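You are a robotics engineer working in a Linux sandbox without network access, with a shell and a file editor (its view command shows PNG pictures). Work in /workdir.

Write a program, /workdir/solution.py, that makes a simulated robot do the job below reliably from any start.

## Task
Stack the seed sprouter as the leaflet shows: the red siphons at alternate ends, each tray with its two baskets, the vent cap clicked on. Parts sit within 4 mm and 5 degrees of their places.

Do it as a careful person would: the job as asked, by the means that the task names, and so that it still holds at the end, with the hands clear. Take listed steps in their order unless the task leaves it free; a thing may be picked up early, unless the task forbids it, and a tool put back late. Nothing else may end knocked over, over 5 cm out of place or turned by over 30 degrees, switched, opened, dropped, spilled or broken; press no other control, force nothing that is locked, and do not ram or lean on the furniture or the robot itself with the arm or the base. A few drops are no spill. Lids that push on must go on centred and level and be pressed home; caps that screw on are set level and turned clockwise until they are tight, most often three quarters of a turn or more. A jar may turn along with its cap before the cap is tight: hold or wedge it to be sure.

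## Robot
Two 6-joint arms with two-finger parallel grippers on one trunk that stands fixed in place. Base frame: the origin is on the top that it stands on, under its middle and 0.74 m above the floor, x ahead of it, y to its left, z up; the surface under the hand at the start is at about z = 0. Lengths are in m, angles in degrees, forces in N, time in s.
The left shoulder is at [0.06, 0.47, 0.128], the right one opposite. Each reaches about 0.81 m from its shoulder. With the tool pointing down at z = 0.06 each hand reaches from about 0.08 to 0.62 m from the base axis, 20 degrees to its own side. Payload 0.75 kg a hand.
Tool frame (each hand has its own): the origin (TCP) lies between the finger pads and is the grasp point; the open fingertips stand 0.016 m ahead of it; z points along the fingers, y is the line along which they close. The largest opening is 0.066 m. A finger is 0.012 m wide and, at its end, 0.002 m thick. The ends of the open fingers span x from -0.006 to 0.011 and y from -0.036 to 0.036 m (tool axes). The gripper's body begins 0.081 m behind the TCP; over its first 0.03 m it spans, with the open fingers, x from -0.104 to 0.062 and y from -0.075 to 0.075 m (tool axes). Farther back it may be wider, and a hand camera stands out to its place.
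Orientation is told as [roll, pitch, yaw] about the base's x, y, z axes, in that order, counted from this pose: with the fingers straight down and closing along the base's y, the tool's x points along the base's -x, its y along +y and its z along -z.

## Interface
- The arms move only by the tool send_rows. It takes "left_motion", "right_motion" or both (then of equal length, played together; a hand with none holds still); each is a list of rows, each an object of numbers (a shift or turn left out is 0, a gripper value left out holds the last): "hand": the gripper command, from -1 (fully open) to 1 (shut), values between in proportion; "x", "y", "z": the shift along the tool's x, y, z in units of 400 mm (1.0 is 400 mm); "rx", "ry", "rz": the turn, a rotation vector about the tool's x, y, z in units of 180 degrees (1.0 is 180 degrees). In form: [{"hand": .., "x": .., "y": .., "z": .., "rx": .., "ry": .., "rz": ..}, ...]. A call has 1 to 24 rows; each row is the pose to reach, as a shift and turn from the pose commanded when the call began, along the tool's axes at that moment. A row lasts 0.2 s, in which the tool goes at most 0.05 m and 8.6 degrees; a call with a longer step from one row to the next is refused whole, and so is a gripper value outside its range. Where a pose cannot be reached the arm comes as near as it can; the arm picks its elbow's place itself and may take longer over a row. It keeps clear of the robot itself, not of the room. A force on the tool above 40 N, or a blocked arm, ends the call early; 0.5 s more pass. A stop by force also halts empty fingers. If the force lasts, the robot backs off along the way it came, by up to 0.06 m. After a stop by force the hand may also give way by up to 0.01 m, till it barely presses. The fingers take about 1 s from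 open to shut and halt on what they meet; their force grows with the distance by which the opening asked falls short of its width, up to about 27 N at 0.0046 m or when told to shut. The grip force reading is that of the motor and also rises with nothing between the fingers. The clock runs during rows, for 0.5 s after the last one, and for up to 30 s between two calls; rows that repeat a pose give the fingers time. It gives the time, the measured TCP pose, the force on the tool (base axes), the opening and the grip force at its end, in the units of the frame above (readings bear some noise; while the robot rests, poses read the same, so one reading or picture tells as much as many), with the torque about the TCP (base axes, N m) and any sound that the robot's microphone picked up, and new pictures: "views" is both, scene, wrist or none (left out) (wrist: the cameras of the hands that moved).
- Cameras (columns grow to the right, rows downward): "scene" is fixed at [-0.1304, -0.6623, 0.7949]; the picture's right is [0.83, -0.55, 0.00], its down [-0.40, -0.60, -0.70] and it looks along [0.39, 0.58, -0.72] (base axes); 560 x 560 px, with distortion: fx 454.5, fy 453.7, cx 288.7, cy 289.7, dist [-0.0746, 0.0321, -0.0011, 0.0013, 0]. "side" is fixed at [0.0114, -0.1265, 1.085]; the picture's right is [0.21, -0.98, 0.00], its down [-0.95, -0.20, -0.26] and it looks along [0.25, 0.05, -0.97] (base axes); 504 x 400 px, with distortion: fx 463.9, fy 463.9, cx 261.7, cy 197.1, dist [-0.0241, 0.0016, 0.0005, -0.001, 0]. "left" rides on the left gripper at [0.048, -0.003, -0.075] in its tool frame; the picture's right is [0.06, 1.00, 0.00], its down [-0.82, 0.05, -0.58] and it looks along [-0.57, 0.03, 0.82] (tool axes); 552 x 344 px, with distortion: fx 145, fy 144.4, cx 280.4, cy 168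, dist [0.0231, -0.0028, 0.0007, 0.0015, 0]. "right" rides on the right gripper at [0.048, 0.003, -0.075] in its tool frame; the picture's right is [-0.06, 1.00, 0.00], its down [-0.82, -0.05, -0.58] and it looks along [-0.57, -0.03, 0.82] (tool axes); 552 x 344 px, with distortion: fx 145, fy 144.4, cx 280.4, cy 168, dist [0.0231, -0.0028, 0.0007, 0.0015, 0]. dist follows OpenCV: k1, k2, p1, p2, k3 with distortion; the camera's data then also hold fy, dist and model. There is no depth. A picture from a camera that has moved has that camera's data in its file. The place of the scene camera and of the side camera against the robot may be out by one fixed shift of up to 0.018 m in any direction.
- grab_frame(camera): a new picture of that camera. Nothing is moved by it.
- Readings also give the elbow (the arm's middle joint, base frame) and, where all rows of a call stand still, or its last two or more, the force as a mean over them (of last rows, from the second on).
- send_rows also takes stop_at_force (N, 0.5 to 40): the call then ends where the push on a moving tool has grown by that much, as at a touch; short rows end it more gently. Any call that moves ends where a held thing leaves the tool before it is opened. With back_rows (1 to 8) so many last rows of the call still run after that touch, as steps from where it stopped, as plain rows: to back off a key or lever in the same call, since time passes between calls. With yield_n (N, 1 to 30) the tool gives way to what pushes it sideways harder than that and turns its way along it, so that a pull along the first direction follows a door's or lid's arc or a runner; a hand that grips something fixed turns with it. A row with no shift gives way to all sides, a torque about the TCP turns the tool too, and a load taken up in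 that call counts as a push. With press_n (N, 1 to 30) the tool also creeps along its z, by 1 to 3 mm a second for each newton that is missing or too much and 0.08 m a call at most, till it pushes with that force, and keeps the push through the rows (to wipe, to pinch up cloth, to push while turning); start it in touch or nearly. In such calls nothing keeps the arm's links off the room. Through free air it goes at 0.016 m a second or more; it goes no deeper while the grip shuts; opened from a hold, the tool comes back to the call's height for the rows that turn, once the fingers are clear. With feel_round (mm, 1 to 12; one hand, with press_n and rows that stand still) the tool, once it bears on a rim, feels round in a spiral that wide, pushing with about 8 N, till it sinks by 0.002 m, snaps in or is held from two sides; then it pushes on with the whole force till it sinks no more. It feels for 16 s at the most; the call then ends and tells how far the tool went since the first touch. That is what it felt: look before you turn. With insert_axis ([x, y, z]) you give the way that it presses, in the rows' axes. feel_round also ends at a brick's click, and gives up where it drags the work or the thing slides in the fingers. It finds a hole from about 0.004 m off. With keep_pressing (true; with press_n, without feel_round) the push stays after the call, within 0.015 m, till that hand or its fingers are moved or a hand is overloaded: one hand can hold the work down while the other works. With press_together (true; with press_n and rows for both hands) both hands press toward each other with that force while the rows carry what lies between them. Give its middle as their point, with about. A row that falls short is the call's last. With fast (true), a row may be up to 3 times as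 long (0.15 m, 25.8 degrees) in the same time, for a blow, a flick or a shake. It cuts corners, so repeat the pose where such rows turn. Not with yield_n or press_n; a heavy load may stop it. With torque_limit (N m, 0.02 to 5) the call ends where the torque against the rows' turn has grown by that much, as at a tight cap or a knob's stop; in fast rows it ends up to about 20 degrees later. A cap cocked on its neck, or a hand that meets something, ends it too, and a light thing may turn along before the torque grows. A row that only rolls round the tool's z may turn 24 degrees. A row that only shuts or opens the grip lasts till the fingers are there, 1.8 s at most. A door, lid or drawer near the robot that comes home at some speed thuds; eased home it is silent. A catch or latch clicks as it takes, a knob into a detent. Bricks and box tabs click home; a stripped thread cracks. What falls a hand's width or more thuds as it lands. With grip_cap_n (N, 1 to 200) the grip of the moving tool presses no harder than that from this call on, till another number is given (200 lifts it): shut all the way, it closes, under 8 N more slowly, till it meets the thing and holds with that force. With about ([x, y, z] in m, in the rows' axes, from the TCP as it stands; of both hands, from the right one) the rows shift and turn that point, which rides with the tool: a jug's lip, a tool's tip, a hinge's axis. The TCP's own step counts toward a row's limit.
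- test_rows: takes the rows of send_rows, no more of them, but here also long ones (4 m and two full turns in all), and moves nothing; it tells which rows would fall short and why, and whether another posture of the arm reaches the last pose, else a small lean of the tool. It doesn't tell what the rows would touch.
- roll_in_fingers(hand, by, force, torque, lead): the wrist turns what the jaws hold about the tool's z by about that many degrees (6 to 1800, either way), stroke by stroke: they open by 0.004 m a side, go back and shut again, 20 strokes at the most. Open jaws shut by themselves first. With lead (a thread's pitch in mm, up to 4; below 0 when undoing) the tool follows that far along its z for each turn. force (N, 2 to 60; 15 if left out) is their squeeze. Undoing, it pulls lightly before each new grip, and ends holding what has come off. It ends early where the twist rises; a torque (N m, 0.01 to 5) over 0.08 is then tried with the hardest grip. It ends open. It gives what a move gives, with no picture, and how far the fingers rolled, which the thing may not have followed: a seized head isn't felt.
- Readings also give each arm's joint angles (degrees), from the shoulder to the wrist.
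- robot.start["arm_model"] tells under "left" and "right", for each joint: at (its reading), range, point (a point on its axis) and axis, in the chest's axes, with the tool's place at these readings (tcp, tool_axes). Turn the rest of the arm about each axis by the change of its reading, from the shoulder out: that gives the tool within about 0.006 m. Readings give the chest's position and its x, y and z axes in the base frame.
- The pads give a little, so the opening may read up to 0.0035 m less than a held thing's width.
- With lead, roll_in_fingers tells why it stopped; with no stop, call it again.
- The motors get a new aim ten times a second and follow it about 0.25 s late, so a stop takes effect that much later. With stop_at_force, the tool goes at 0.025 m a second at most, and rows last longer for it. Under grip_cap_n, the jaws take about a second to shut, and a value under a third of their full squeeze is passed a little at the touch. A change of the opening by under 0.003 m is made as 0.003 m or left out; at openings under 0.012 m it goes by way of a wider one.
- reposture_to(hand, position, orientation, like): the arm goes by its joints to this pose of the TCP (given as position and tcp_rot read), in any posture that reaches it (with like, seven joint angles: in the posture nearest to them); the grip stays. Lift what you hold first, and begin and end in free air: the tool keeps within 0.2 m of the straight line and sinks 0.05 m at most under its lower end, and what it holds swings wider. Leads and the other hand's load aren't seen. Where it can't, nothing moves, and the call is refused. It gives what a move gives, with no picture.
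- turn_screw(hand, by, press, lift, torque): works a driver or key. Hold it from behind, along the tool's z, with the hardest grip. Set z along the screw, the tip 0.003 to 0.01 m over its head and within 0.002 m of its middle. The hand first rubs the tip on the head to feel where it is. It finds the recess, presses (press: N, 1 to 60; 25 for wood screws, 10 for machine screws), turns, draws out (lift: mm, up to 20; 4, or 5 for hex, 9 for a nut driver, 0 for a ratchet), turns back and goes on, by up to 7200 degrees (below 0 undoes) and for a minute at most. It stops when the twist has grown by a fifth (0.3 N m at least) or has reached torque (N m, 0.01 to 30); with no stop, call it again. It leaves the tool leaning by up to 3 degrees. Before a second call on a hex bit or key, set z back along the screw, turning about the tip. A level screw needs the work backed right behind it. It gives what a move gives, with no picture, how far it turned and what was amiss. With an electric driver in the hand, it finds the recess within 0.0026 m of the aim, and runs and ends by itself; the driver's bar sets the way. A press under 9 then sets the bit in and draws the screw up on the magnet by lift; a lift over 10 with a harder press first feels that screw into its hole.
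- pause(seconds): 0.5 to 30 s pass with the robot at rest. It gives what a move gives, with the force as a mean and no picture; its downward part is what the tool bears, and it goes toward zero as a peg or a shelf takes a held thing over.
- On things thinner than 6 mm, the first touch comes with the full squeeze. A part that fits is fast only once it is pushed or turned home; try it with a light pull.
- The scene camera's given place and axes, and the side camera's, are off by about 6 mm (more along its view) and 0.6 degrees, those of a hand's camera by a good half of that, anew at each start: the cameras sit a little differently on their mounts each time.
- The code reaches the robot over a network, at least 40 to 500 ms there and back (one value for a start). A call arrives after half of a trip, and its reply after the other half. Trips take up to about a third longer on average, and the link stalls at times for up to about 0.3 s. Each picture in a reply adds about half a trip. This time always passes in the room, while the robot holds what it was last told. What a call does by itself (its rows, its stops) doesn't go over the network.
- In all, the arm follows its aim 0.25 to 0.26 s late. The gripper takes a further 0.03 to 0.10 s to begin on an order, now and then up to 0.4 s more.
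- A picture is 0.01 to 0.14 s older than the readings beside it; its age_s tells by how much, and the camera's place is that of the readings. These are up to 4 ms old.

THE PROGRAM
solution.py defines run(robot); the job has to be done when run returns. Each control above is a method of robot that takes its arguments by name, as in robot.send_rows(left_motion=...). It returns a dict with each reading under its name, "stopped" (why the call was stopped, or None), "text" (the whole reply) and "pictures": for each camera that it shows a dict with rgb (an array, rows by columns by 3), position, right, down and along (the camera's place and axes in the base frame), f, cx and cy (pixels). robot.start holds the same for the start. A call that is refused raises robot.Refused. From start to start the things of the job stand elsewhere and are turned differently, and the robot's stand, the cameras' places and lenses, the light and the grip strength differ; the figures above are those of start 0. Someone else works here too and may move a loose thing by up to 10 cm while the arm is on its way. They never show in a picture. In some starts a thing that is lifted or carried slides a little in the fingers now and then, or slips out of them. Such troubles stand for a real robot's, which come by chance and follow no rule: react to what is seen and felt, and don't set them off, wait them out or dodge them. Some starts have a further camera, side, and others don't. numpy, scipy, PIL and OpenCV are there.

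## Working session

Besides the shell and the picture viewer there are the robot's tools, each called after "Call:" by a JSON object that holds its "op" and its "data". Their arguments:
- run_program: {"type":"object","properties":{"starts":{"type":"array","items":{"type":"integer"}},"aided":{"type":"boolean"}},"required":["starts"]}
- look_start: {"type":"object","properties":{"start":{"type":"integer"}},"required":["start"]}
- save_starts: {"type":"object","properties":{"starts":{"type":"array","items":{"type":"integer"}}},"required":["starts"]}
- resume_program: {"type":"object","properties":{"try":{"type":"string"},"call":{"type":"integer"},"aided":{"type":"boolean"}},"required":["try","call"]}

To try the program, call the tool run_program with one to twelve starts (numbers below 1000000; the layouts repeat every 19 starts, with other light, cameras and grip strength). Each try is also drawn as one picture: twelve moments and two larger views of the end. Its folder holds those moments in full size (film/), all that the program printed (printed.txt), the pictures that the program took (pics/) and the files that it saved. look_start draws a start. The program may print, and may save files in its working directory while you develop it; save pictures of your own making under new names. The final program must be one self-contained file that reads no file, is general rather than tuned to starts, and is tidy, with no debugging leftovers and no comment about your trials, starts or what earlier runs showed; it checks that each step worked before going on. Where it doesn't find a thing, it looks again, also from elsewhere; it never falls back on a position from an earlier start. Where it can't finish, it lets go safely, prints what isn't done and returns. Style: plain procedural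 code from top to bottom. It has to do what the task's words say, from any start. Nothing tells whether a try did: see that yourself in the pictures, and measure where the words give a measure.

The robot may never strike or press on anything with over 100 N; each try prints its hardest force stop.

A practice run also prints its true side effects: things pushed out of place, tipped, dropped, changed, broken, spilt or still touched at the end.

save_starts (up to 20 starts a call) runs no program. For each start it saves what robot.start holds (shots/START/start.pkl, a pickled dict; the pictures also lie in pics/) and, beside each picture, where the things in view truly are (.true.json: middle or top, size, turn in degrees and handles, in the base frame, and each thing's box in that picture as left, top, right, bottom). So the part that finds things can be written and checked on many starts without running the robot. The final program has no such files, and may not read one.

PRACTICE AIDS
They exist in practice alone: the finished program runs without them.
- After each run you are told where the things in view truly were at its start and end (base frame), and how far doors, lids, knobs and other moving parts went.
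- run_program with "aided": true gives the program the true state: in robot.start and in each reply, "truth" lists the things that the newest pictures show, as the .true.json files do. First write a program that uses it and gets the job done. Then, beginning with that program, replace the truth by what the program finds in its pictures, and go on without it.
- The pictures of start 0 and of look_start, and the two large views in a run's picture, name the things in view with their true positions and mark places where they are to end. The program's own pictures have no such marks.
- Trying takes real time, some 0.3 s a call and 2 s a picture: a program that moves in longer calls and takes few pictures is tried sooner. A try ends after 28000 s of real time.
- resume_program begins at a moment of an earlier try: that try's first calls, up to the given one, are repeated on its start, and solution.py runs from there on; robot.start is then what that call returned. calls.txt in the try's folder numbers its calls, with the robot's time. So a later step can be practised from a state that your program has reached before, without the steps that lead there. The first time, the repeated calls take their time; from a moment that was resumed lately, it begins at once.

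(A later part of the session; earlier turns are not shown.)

Call:
{"op": "run_program", "data": {"starts": [58,64,65,66,67,68,69,70], "aided": true}}

```text
start 58: the program ran to its end; ended at 819 s after 495 calls; force stops 0; side effects: none; picture: runs/020_start58/film.png
truly, at the start (base frame, m): sprouter dish middle [0.287, 0.059, 0.026], turned -86.0 degrees; sprouter tray middle [0.061, 0.228, 0.023], turned 1.0 degrees; siphon cap middle [0.077, 0.055, 0.015], turned -165.0 degrees; green seed basket middle [0.441, 0.353, 0.015], turned 114.0 degrees; green seed basket middle [0.399, 0.193, 0.015], turned -174.0 degrees; sprouter tray middle [0.069, -0.216, 0.023], turned 59.0 degrees; siphon cap middle [0.169, 0.138, 0.015], turned -90.0 degrees; orange seed basket middle [0.532, 0.079, 0.015], turned 38.0 degrees; orange seed basket middle [0.419, -0.008, 0.015], turned 29.0 degrees; sprouter tray middle [0.249, 0.285, 0.023], turned -90.0 degrees; siphon cap middle [0.084, -0.014, 0.015], turned 115.0 degrees; purple seed basket middle [0.444, -0.145, 0.015], turned -33.0 degrees; purple seed basket middle [0.45, -0.283, 0.015], turned -17.0 degrees; sprouter lid middle [0.321, -0.166, 0.014], turned 86.0 degrees; vent cap middle [0.206, -0.101, 0.011], turned 1.0 degrees; sprouter leaflet middle [0.604, -0.24, 0.133], turned -90.0 degrees
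truly, at the end (base frame, m): sprouter dish middle [0.287, 0.058, 0.026], turned -86.0 degrees; sprouter tray middle [0.288, 0.062, 0.073], turned -86.0 degrees; siphon cap middle [0.291, -0.002, 0.071], turned -141.0 degrees; green seed basket middle [0.285, 0.118, 0.075], turned -87.0 degrees; green seed basket middle [0.288, 0.055, 0.073], turned -86.0 degrees; sprouter tray middle [0.288, 0.061, 0.114], turned 94.0 degrees; siphon cap middle [0.284, 0.124, 0.116], turned 38.0 degrees; orange seed basket middle [0.286, 0.07, 0.115], turned -86.0 degrees; orange seed basket middle [0.293, 0.006, 0.113], turned -86.0 degrees; sprouter tray middle [0.287, 0.06, 0.155], turned -86.0 degrees; siphon cap middle [0.291, -0.004, 0.153], turned -154.0 degrees; purple seed basket middle [0.288, 0.052, 0.155], turned -87.0 degrees; purple seed basket middle [0.284, 0.116, 0.157], turned 94.0 degrees; sprouter lid middle [0.286, 0.059, 0.186], turned 94.0 degrees; vent cap middle [0.286, 0.058, 0.193], turned -16.0 degrees; sprouter leaflet middle [0.604, -0.24, 0.133], turned -90.0 degrees
The sprouter is stacked.

start 64: the program ran to its end; ended at 852 s after 498 calls; force stops 0; side effects: none; picture: runs/020_start64/film.png
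truly, at the start (base frame, m): sprouter dish middle [0.346, -0.022, 0.026], turned -102.0 degrees; sprouter tray middle [0.174, 0.173, 0.023], turned 180.0 degrees; siphon cap middle [0.202, 0.077, 0.015], turned -18.0 degrees; green seed basket middle [0.599, 0.18, 0.015], turned 171.0 degrees; green seed basket middle [0.507, 0.185, 0.015], turned 15.0 degrees; sprouter tray middle [0.177, -0.27, 0.023], turned 65.0 degrees; siphon cap middle [0.166, -0.085, 0.015], turned -144.0 degrees; orange seed basket middle [0.522, 0.064, 0.015], turned -39.0 degrees; orange seed basket middle [0.469, -0.068, 0.015], turned 2.0 degrees; sprouter tray middle [0.376, 0.218, 0.023], turned -81.0 degrees; siphon cap middle [0.114, -0.099, 0.015], turned -137.0 degrees; purple seed basket middle [0.494, -0.185, 0.015], turned 85.0 degrees; purple seed basket middle [0.494, -0.31, 0.015], turned 25.0 degrees; sprouter lid middle [0.358, -0.262, 0.014], turned -73.0 degrees; vent cap middle [0.213, -0.011, 0.011], turned -43.0 degrees; sprouter leaflet middle [0.654, -0.29, 0.133], turned -90.0 degrees
truly, at the end (base frame, m): sprouter dish middle [0.346, -0.022, 0.026], turned -102.0 degrees; sprouter tray middle [0.345, -0.023, 0.07], turned -102.0 degrees; siphon cap middle [0.359, 0.039, 0.112], turned -152.0 degrees; green seed basket middle [0.344, -0.031, 0.071], turned -102.0 degrees; green seed basket middle [0.358, 0.031, 0.071], turned -102.0 degrees; sprouter tray middle [0.345, -0.023, 0.111], turned 78.0 degrees; siphon cap middle [0.332, -0.086, 0.153], turned -110.0 degrees; orange seed basket middle [0.334, -0.079, 0.112], turned -102.0 degrees; orange seed basket middle [0.348, -0.017, 0.112], turned -102.0 degrees; sprouter tray middle [0.345, -0.023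, 0.152], turned -102.0 degrees; siphon cap middle [0.332, -0.085, 0.071], turned -65.0 degrees; purple seed basket middle [0.356, 0.032, 0.153], turned 78.0 degrees; purple seed basket middle [0.345, -0.032, 0.153], turned 78.0 degrees; sprouter lid middle [0.345, -0.022, 0.184], turned -102.0 degrees; vent cap middle [0.345, -0.022, 0.191], turned 33.0 degrees
The sprouter is stacked.

start 65: the program ran to its end; ended at 1081 s after 610 calls; force stops 0; side effects: none; picture: runs/020_start65/film.png
truly, at the start (base frame, m): sprouter dish middle [0.341, -0.022, 0.026], turned -89.0 degrees; sprouter tray middle [0.198, 0.21, 0.023], turned -171.0 degrees; siphon cap middle [0.196, 0.046, 0.015], turned -120.0 degrees; green seed basket middle [0.501, 0.265, 0.015], turned 19.0 degrees; green seed basket middle [0.531, 0.156, 0.015], turned -6.0 degrees; sprouter tray middle [0.108, -0.232, 0.023], turned 45.0 degrees; siphon cap middle [0.24, 0.008, 0.015], turned -88.0 degrees; orange seed basket middle [0.59, 0.048, 0.015], turned 132.0 degrees; orange seed basket middle [0.45, -0.078, 0.015], turned -5.0 degrees; sprouter tray middle [0.371, 0.186, 0.023], turned -85.0 degrees; siphon cap middle [0.16, -0.013, 0.015], turned -138.0 degrees; purple seed basket middle [0.491, -0.25, 0.015], turned 158.0 degrees; purple seed basket middle [0.424, -0.407, 0.015], turned 67.0 degrees; sprouter lid middle [0.372, -0.238, 0.014], turned -92.0 degrees; vent cap middle [0.254, -0.18, 0.011], turned 84.0 degrees; sprouter leaflet middle [0.657, -0.279, 0.133], turned -90.0 degrees
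truly, at the end (base frame, m): sprouter dish middle [0.341, -0.022, 0.026], turned -89.0 degrees; sprouter tray middle [0.342, -0.021, 0.152], turned -89.0 degrees; siphon cap middle [0.343, -0.085, 0.153], turned 137.0 degrees; green seed basket middle [0.34, 0.034, 0.071], turned 91.0 degrees; green seed basket middle [0.341, -0.031, 0.071], turned 91.0 degrees; sprouter tray middle [0.343, -0.022, 0.111], turned 91.0 degrees; siphon cap middle [0.344, -0.086, 0.071], turned 3.0 degrees; orange seed basket middle [0.344, -0.079, 0.112], turned 91.0 degrees; orange seed basket middle [0.344, -0.012, 0.112], turned -89.0 degrees; sprouter tray middle [0.342, -0.022, 0.07], turned -89.0 degrees; siphon cap middle [0.342, 0.041, 0.112], turned 106.0 degrees; purple seed basket middle [0.343, 0.036, 0.153], turned -89.0 degrees; purple seed basket middle [0.344, -0.028, 0.153], turned 91.0 degrees; sprouter lid middle [0.342, -0.021, 0.184], turned 91.0 degrees; vent cap middle [0.342, -0.021, 0.191], turned 116.0 degrees
the tray is not where it was; trying again
The sprouter is stacked.

start 66: the program ran to its end; ended at 1001 s after 627 calls; force stops 0; side effects: none; picture: runs/020_start66/film.png
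truly, at the start (base frame, m): sprouter dish middle [0.332, -0.027, 0.026], turned -94.0 degrees; sprouter tray middle [0.176, 0.215, 0.023], turned -91.0 degrees; siphon cap middle [0.182, 0.067, 0.015], turned -79.0 degrees; green seed basket middle [0.553, 0.284, 0.015], turned -68.0 degrees; green seed basket middle [0.612, 0.064, 0.015], turned 146.0 degrees; sprouter tray middle [0.147, -0.23, 0.023], turned 178.0 degrees; siphon cap middle [0.217, -0.06, 0.015], turned -168.0 degrees; orange seed basket middle [0.501, 0.124, 0.015], turned -100.0 degrees; orange seed basket middle [0.455, -0.072, 0.015], turned 153.0 degrees; sprouter tray middle [0.34, 0.224, 0.023], turned -88.0 degrees; siphon cap middle [0.207, 0.027, 0.015], turned -93.0 degrees; purple seed basket middle [0.485, -0.186, 0.015], turned -18.0 degrees; purple seed basket middle [0.413, -0.398, 0.015], turned 84.0 degrees; sprouter lid middle [0.377, -0.24, 0.014], turned -90.0 degrees; vent cap middle [0.153, -0.057, 0.011], turned 136.0 degrees; sprouter leaflet middle [0.652, -0.277, 0.133], turned -89.0 degrees
truly, at the end (base frame, m): sprouter dish middle [0.332, -0.027, 0.026], turned -94.0 degrees; sprouter tray middle [0.334, -0.026, 0.152], turned -94.0 degrees; siphon cap middle [0.337, 0.037, 0.112], turned 50.0 degrees; green seed basket middle [0.331, -0.036, 0.071], turned -94.0 degrees; green seed basket middle [0.336, 0.029, 0.071], turned 86.0 degrees; sprouter tray middle [0.333, -0.026, 0.111], turned 86.0 degrees; siphon cap middle [0.329, -0.091, 0.071], turned -85.0 degrees; orange seed basket middle [0.334, -0.019, 0.112], turned -93.0 degrees; orange seed basket middle [0.331, -0.082, 0.112], turned -94.0 degrees; sprouter tray middle [0.333, -0.027, 0.07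], turned -94.0 degrees; siphon cap middle [0.33, -0.089, 0.153], turned -153.0 degrees; purple seed basket middle [0.334, -0.032, 0.153], turned -94.0 degrees; purple seed basket middle [0.338, 0.031, 0.153], turned -94.0 degrees; sprouter lid middle [0.333, -0.026, 0.184], turned 86.0 degrees; vent cap middle [0.333, -0.026, 0.191], turned 74.0 degrees
the left arm was stopped on its way; trying again
The sprouter is stacked.

start 67: the program ran to its end; ended at 825 s after 484 calls; force stops 0; side effects: none; picture: runs/020_start67/film.png
truly, at the start (base frame, m): sprouter dish middle [0.272, 0.035, 0.026], turned -85.0 degrees; sprouter tray middle [0.137, 0.258, 0.023], turned -20.0 degrees; siphon cap middle [0.152, 0.149, 0.015], turned -132.0 degrees; green seed basket middle [0.448, 0.372, 0.015], turned -86.0 degrees; green seed basket middle [0.489, 0.207, 0.015], turned -18.0 degrees; sprouter tray middle [0.151, -0.218, 0.023], turned -63.0 degrees; siphon cap middle [0.141, 0.073, 0.015], turned 4.0 degrees; orange seed basket middle [0.464, 0.085, 0.015], turned -156.0 degrees; orange seed basket middle [0.398, -0.03, 0.015], turned -14.0 degrees; sprouter tray middle [0.325, 0.251, 0.023], turned -85.0 degrees; siphon cap middle [0.114, 0.016, 0.015], turned 28.0 degrees; purple seed basket middle [0.415, -0.174, 0.015], turned -4.0 degrees; purple seed basket middle [0.353, -0.389, 0.015], turned -84.0 degrees; sprouter lid middle [0.311, -0.185, 0.014], turned -90.0 degrees; vent cap middle [0.145, -0.055, 0.011], turned 68.0 degrees; sprouter leaflet middle [0.604, -0.24, 0.133], turned -90.0 degrees
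truly, at the end (base frame, m): sprouter dish middle [0.272, 0.035, 0.026], turned -85.0 degrees; sprouter tray middle [0.273, 0.035, 0.152], turned -85.0 degrees; siphon cap middle [0.267, 0.098, 0.112], turned -65.0 degrees; green seed basket middle [0.268, 0.091, 0.071], turned -84.0 degrees; green seed basket middle [0.274, 0.025, 0.071], turned 96.0 degrees; sprouter tray middle [0.273, 0.034, 0.111], turned 95.0 degrees; siphon cap middle [0.279, -0.028, 0.153], turned -61.0 degrees; orange seed basket middle [0.274, 0.043, 0.112], turned 95.0 degrees; orange seed basket middle [0.279, -0.021, 0.112], turned 96.0 degrees; sprouter tray middle [0.272, 0.035, 0.07], turned -85.0 degrees; siphon cap middle [0.279, -0.029, 0.071], turned 79.0 degrees; purple seed basket middle [0.267, 0.092, 0.153], turned 95.0 degrees; purple seed basket middle [0.273, 0.026, 0.153], turned 96.0 degrees; sprouter lid middle [0.272, 0.035, 0.184], turned -85.0 degrees; vent cap middle [0.272, 0.035, 0.191], turned -91.0 degrees
the orange basket is not where it was; trying again
The sprouter is stacked.

start 68: the program ran to its end; ended at 811 s after 442 calls; force stops 0; side effects: none; picture: runs/020_start68/film.png
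truly, at the start (base frame, m): sprouter dish middle [0.265, -0.028, 0.026], turned -82.0 degrees; sprouter tray middle [0.108, 0.216, 0.023], turned 175.0 degrees; siphon cap middle [0.017, 0.093, 0.015], turned 29.0 degrees; green seed basket middle [0.264, 0.427, 0.015], turned 52.0 degrees; green seed basket middle [0.484, 0.107, 0.015], turned -69.0 degrees; sprouter tray middle [0.028, -0.259, 0.023], turned -171.0 degrees; siphon cap middle [0.137, -0.039, 0.015], turned 142.0 degrees; orange seed basket middle [0.386, 0.059, 0.015], turned 4.0 degrees; orange seed basket middle [0.393, -0.082, 0.015], turned 1.0 degrees; sprouter tray middle [0.275, 0.2, 0.023], turned -94.0 degrees; siphon cap middle [0.136, 0.081, 0.015], turned -24.0 degrees; purple seed basket middle [0.331, -0.209, 0.015], turned -15.0 degrees; purple seed basket middle [0.346, -0.321, 0.015], turned 158.0 degrees; sprouter lid middle [0.212, -0.286, 0.014], turned -95.0 degrees; vent cap middle [0.084, -0.111, 0.011], turned -19.0 degrees; sprouter leaflet middle [0.541, -0.304, 0.133], turned -90.0 degrees
truly, at the end (base frame, m): sprouter dish middle [0.265, -0.028, 0.026], turned -82.0 degrees; sprouter tray middle [0.265, -0.029, 0.07], turned -83.0 degrees; siphon cap middle [0.258, 0.034, 0.112], turned -178.0 degrees; green seed basket middle [0.259, 0.028, 0.071], turned -83.0 degrees; green seed basket middle [0.267, -0.036, 0.071], turned -83.0 degrees; sprouter tray middle [0.265, -0.029, 0.111], turned 97.0 degrees; siphon cap middle [0.273, -0.092, 0.071], turned -134.0 degrees; orange seed basket middle [0.265, -0.02, 0.112], turned 97.0 degrees; orange seed basket middle [0.272, -0.084, 0.112], turned -83.0 degrees; sprouter tray middle [0.265, -0.028, 0.152],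 turned -83.0 degrees; siphon cap middle [0.272, -0.092, 0.153], turned -44.0 degrees; purple seed basket middle [0.258, 0.026, 0.153], turned -83.0 degrees; purple seed basket middle [0.266, -0.036, 0.153], turned -83.0 degrees; sprouter lid middle [0.264, -0.028, 0.184], turned 97.0 degrees; vent cap middle [0.264, -0.028, 0.191], turned -46.0 degrees; sprouter leaflet middle [0.541, -0.304, 0.133], turned -90.0 degrees
The sprouter is stacked.

start 69: the program ran to its end; ended at 1073 s after 525 calls; force stops 0; side effects: none; picture: runs/020_start69/film.png
truly, at the start (base frame, m): sprouter dish middle [0.336, -0.013, 0.026], turned -88.0 degrees; sprouter tray middle [0.208, 0.215, 0.023], turned -75.0 degrees; siphon cap middle [0.314, 0.14, 0.015], turned -73.0 degrees; green seed basket middle [0.524, 0.288, 0.015], turned 127.0 degrees; green seed basket middle [0.648, 0.089, 0.015], turned -88.0 degrees; sprouter tray middle [0.145, -0.235, 0.023], turned -120.0 degrees; siphon cap middle [0.214, 0.051, 0.015], turned -104.0 degrees; orange seed basket middle [0.526, 0.039, 0.015], turned 4.0 degrees; orange seed basket middle [0.468, -0.082, 0.015], turned 83.0 degrees; sprouter tray middle [0.401, 0.196, 0.023], turned -95.0 degrees; siphon cap middle [0.208, -0.051, 0.015], turned -74.0 degrees; purple seed basket middle [0.438, -0.192, 0.015], turned 21.0 degrees; purple seed basket middle [0.459, -0.311, 0.015], turned -13.0 degrees; sprouter lid middle [0.313, -0.282, 0.014], turned -73.0 degrees; vent cap middle [0.141, -0.093, 0.011], turned -67.0 degrees; sprouter leaflet middle [0.626, -0.285, 0.133], turned -91.0 degrees
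truly, at the end (base frame, m): sprouter dish middle [0.337, -0.013, 0.026], turned -88.0 degrees; sprouter tray middle [0.337, -0.013, 0.111], turned 92.0 degrees; siphon cap middle [0.34, -0.076, 0.071], turned -18.0 degrees; green seed basket middle [0.336, 0.044, 0.071], turned -88.0 degrees; green seed basket middle [0.337, -0.02, 0.071], turned -90.0 degrees; sprouter tray middle [0.336, -0.013, 0.152], turned -88.0 degrees; siphon cap middle [0.337, -0.077, 0.153], turned 164.0 degrees; orange seed basket middle [0.337, -0.003, 0.112], turned 92.0 degrees; orange seed basket middle [0.339, -0.068, 0.112], turned 92.0 degrees; sprouter tray middle [0.337, -0.012, 0.07], turned -88.0 degrees; siphon cap middle [0.335, 0.051, 0.112], turned 16.0 degrees; purple seed basket middle [0.336, -0.022, 0.153], turned -88.0 degrees; purple seed basket middle [0.335, 0.043, 0.153], turned 92.0 degrees; sprouter lid middle [0.335, -0.013, 0.184], turned 92.0 degrees; vent cap middle [0.335, -0.013, 0.191], turned -4.0 degrees; sprouter leaflet middle [0.626, -0.285, 0.133], turned -91.0 degrees
the tray is not where it was; trying again
The sprouter is stacked.

start 70: the program ran to its end; ended at 917 s after 507 calls; force stops 0; side effects: none; picture: runs/020_start70/film.png
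truly, at the start (base frame, m): sprouter dish middle [0.312, 0.024, 0.026], turned -88.0 degrees; sprouter tray middle [0.068, 0.244, 0.023], turned 158.0 degrees; siphon cap middle [0.217, 0.187, 0.015], turned 135.0 degrees; green seed basket middle [0.53, 0.312, 0.015], turned 115.0 degrees; green seed basket middle [0.544, 0.16, 0.015], turned 84.0 degrees; sprouter tray middle [0.197, -0.264, 0.023], turned 95.0 degrees; siphon cap middle [0.105, 0.085, 0.015], turned 163.0 degrees; orange seed basket middle [0.445, 0.139, 0.015], turned -11.0 degrees; orange seed basket middle [0.432, 0.017, 0.015], turned 6.0 degrees; sprouter tray middle [0.32, 0.293, 0.023], turned -84.0 degrees; siphon cap middle [0.11, 0.027, 0.015], turned 20.0 degrees; purple seed basket middle [0.433, -0.194, 0.015], turned 4.0 degrees; purple seed basket middle [0.368, -0.38, 0.015], turned -118.0 degrees; sprouter lid middle [0.319, -0.182, 0.014], turned -89.0 degrees; vent cap middle [0.177, -0.075, 0.011], turned 119.0 degrees; sprouter leaflet middle [0.59, -0.208, 0.133], turned -87.0 degrees
truly, at the end (base frame, m): sprouter dish middle [0.312, 0.023, 0.026], turned -88.0 degrees; sprouter tray middle [0.313, 0.023, 0.07], turned -88.0 degrees; siphon cap middle [0.311, 0.085, 0.112], turned -108.0 degrees; green seed basket middle [0.311, 0.08, 0.071], turned -88.0 degrees; green seed basket middle [0.313, 0.013, 0.071], turned 92.0 degrees; sprouter tray middle [0.313, 0.022, 0.111], turned 92.0 degrees; siphon cap middle [0.315, -0.041, 0.153], turned -103.0 degrees; orange seed basket middle [0.315, -0.035, 0.112], turned 92.0 degrees; orange seed basket middle [0.314, 0.028, 0.112], turned -88.0 degrees; sprouter tray middle [0.313, 0.022, 0.152], turned -88.0 degrees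; siphon cap middle [0.315, -0.04, 0.071], turned 67.0 degrees; purple seed basket middle [0.314, 0.015, 0.153], turned -88.0 degrees; purple seed basket middle [0.311, 0.079, 0.153], turned 92.0 degrees; sprouter lid middle [0.312, 0.023, 0.184], turned -88.0 degrees; vent cap middle [0.312, 0.023, 0.191], turned 89.0 degrees
there is no way to the orange basket; trying again
The sprouter is stacked.
```

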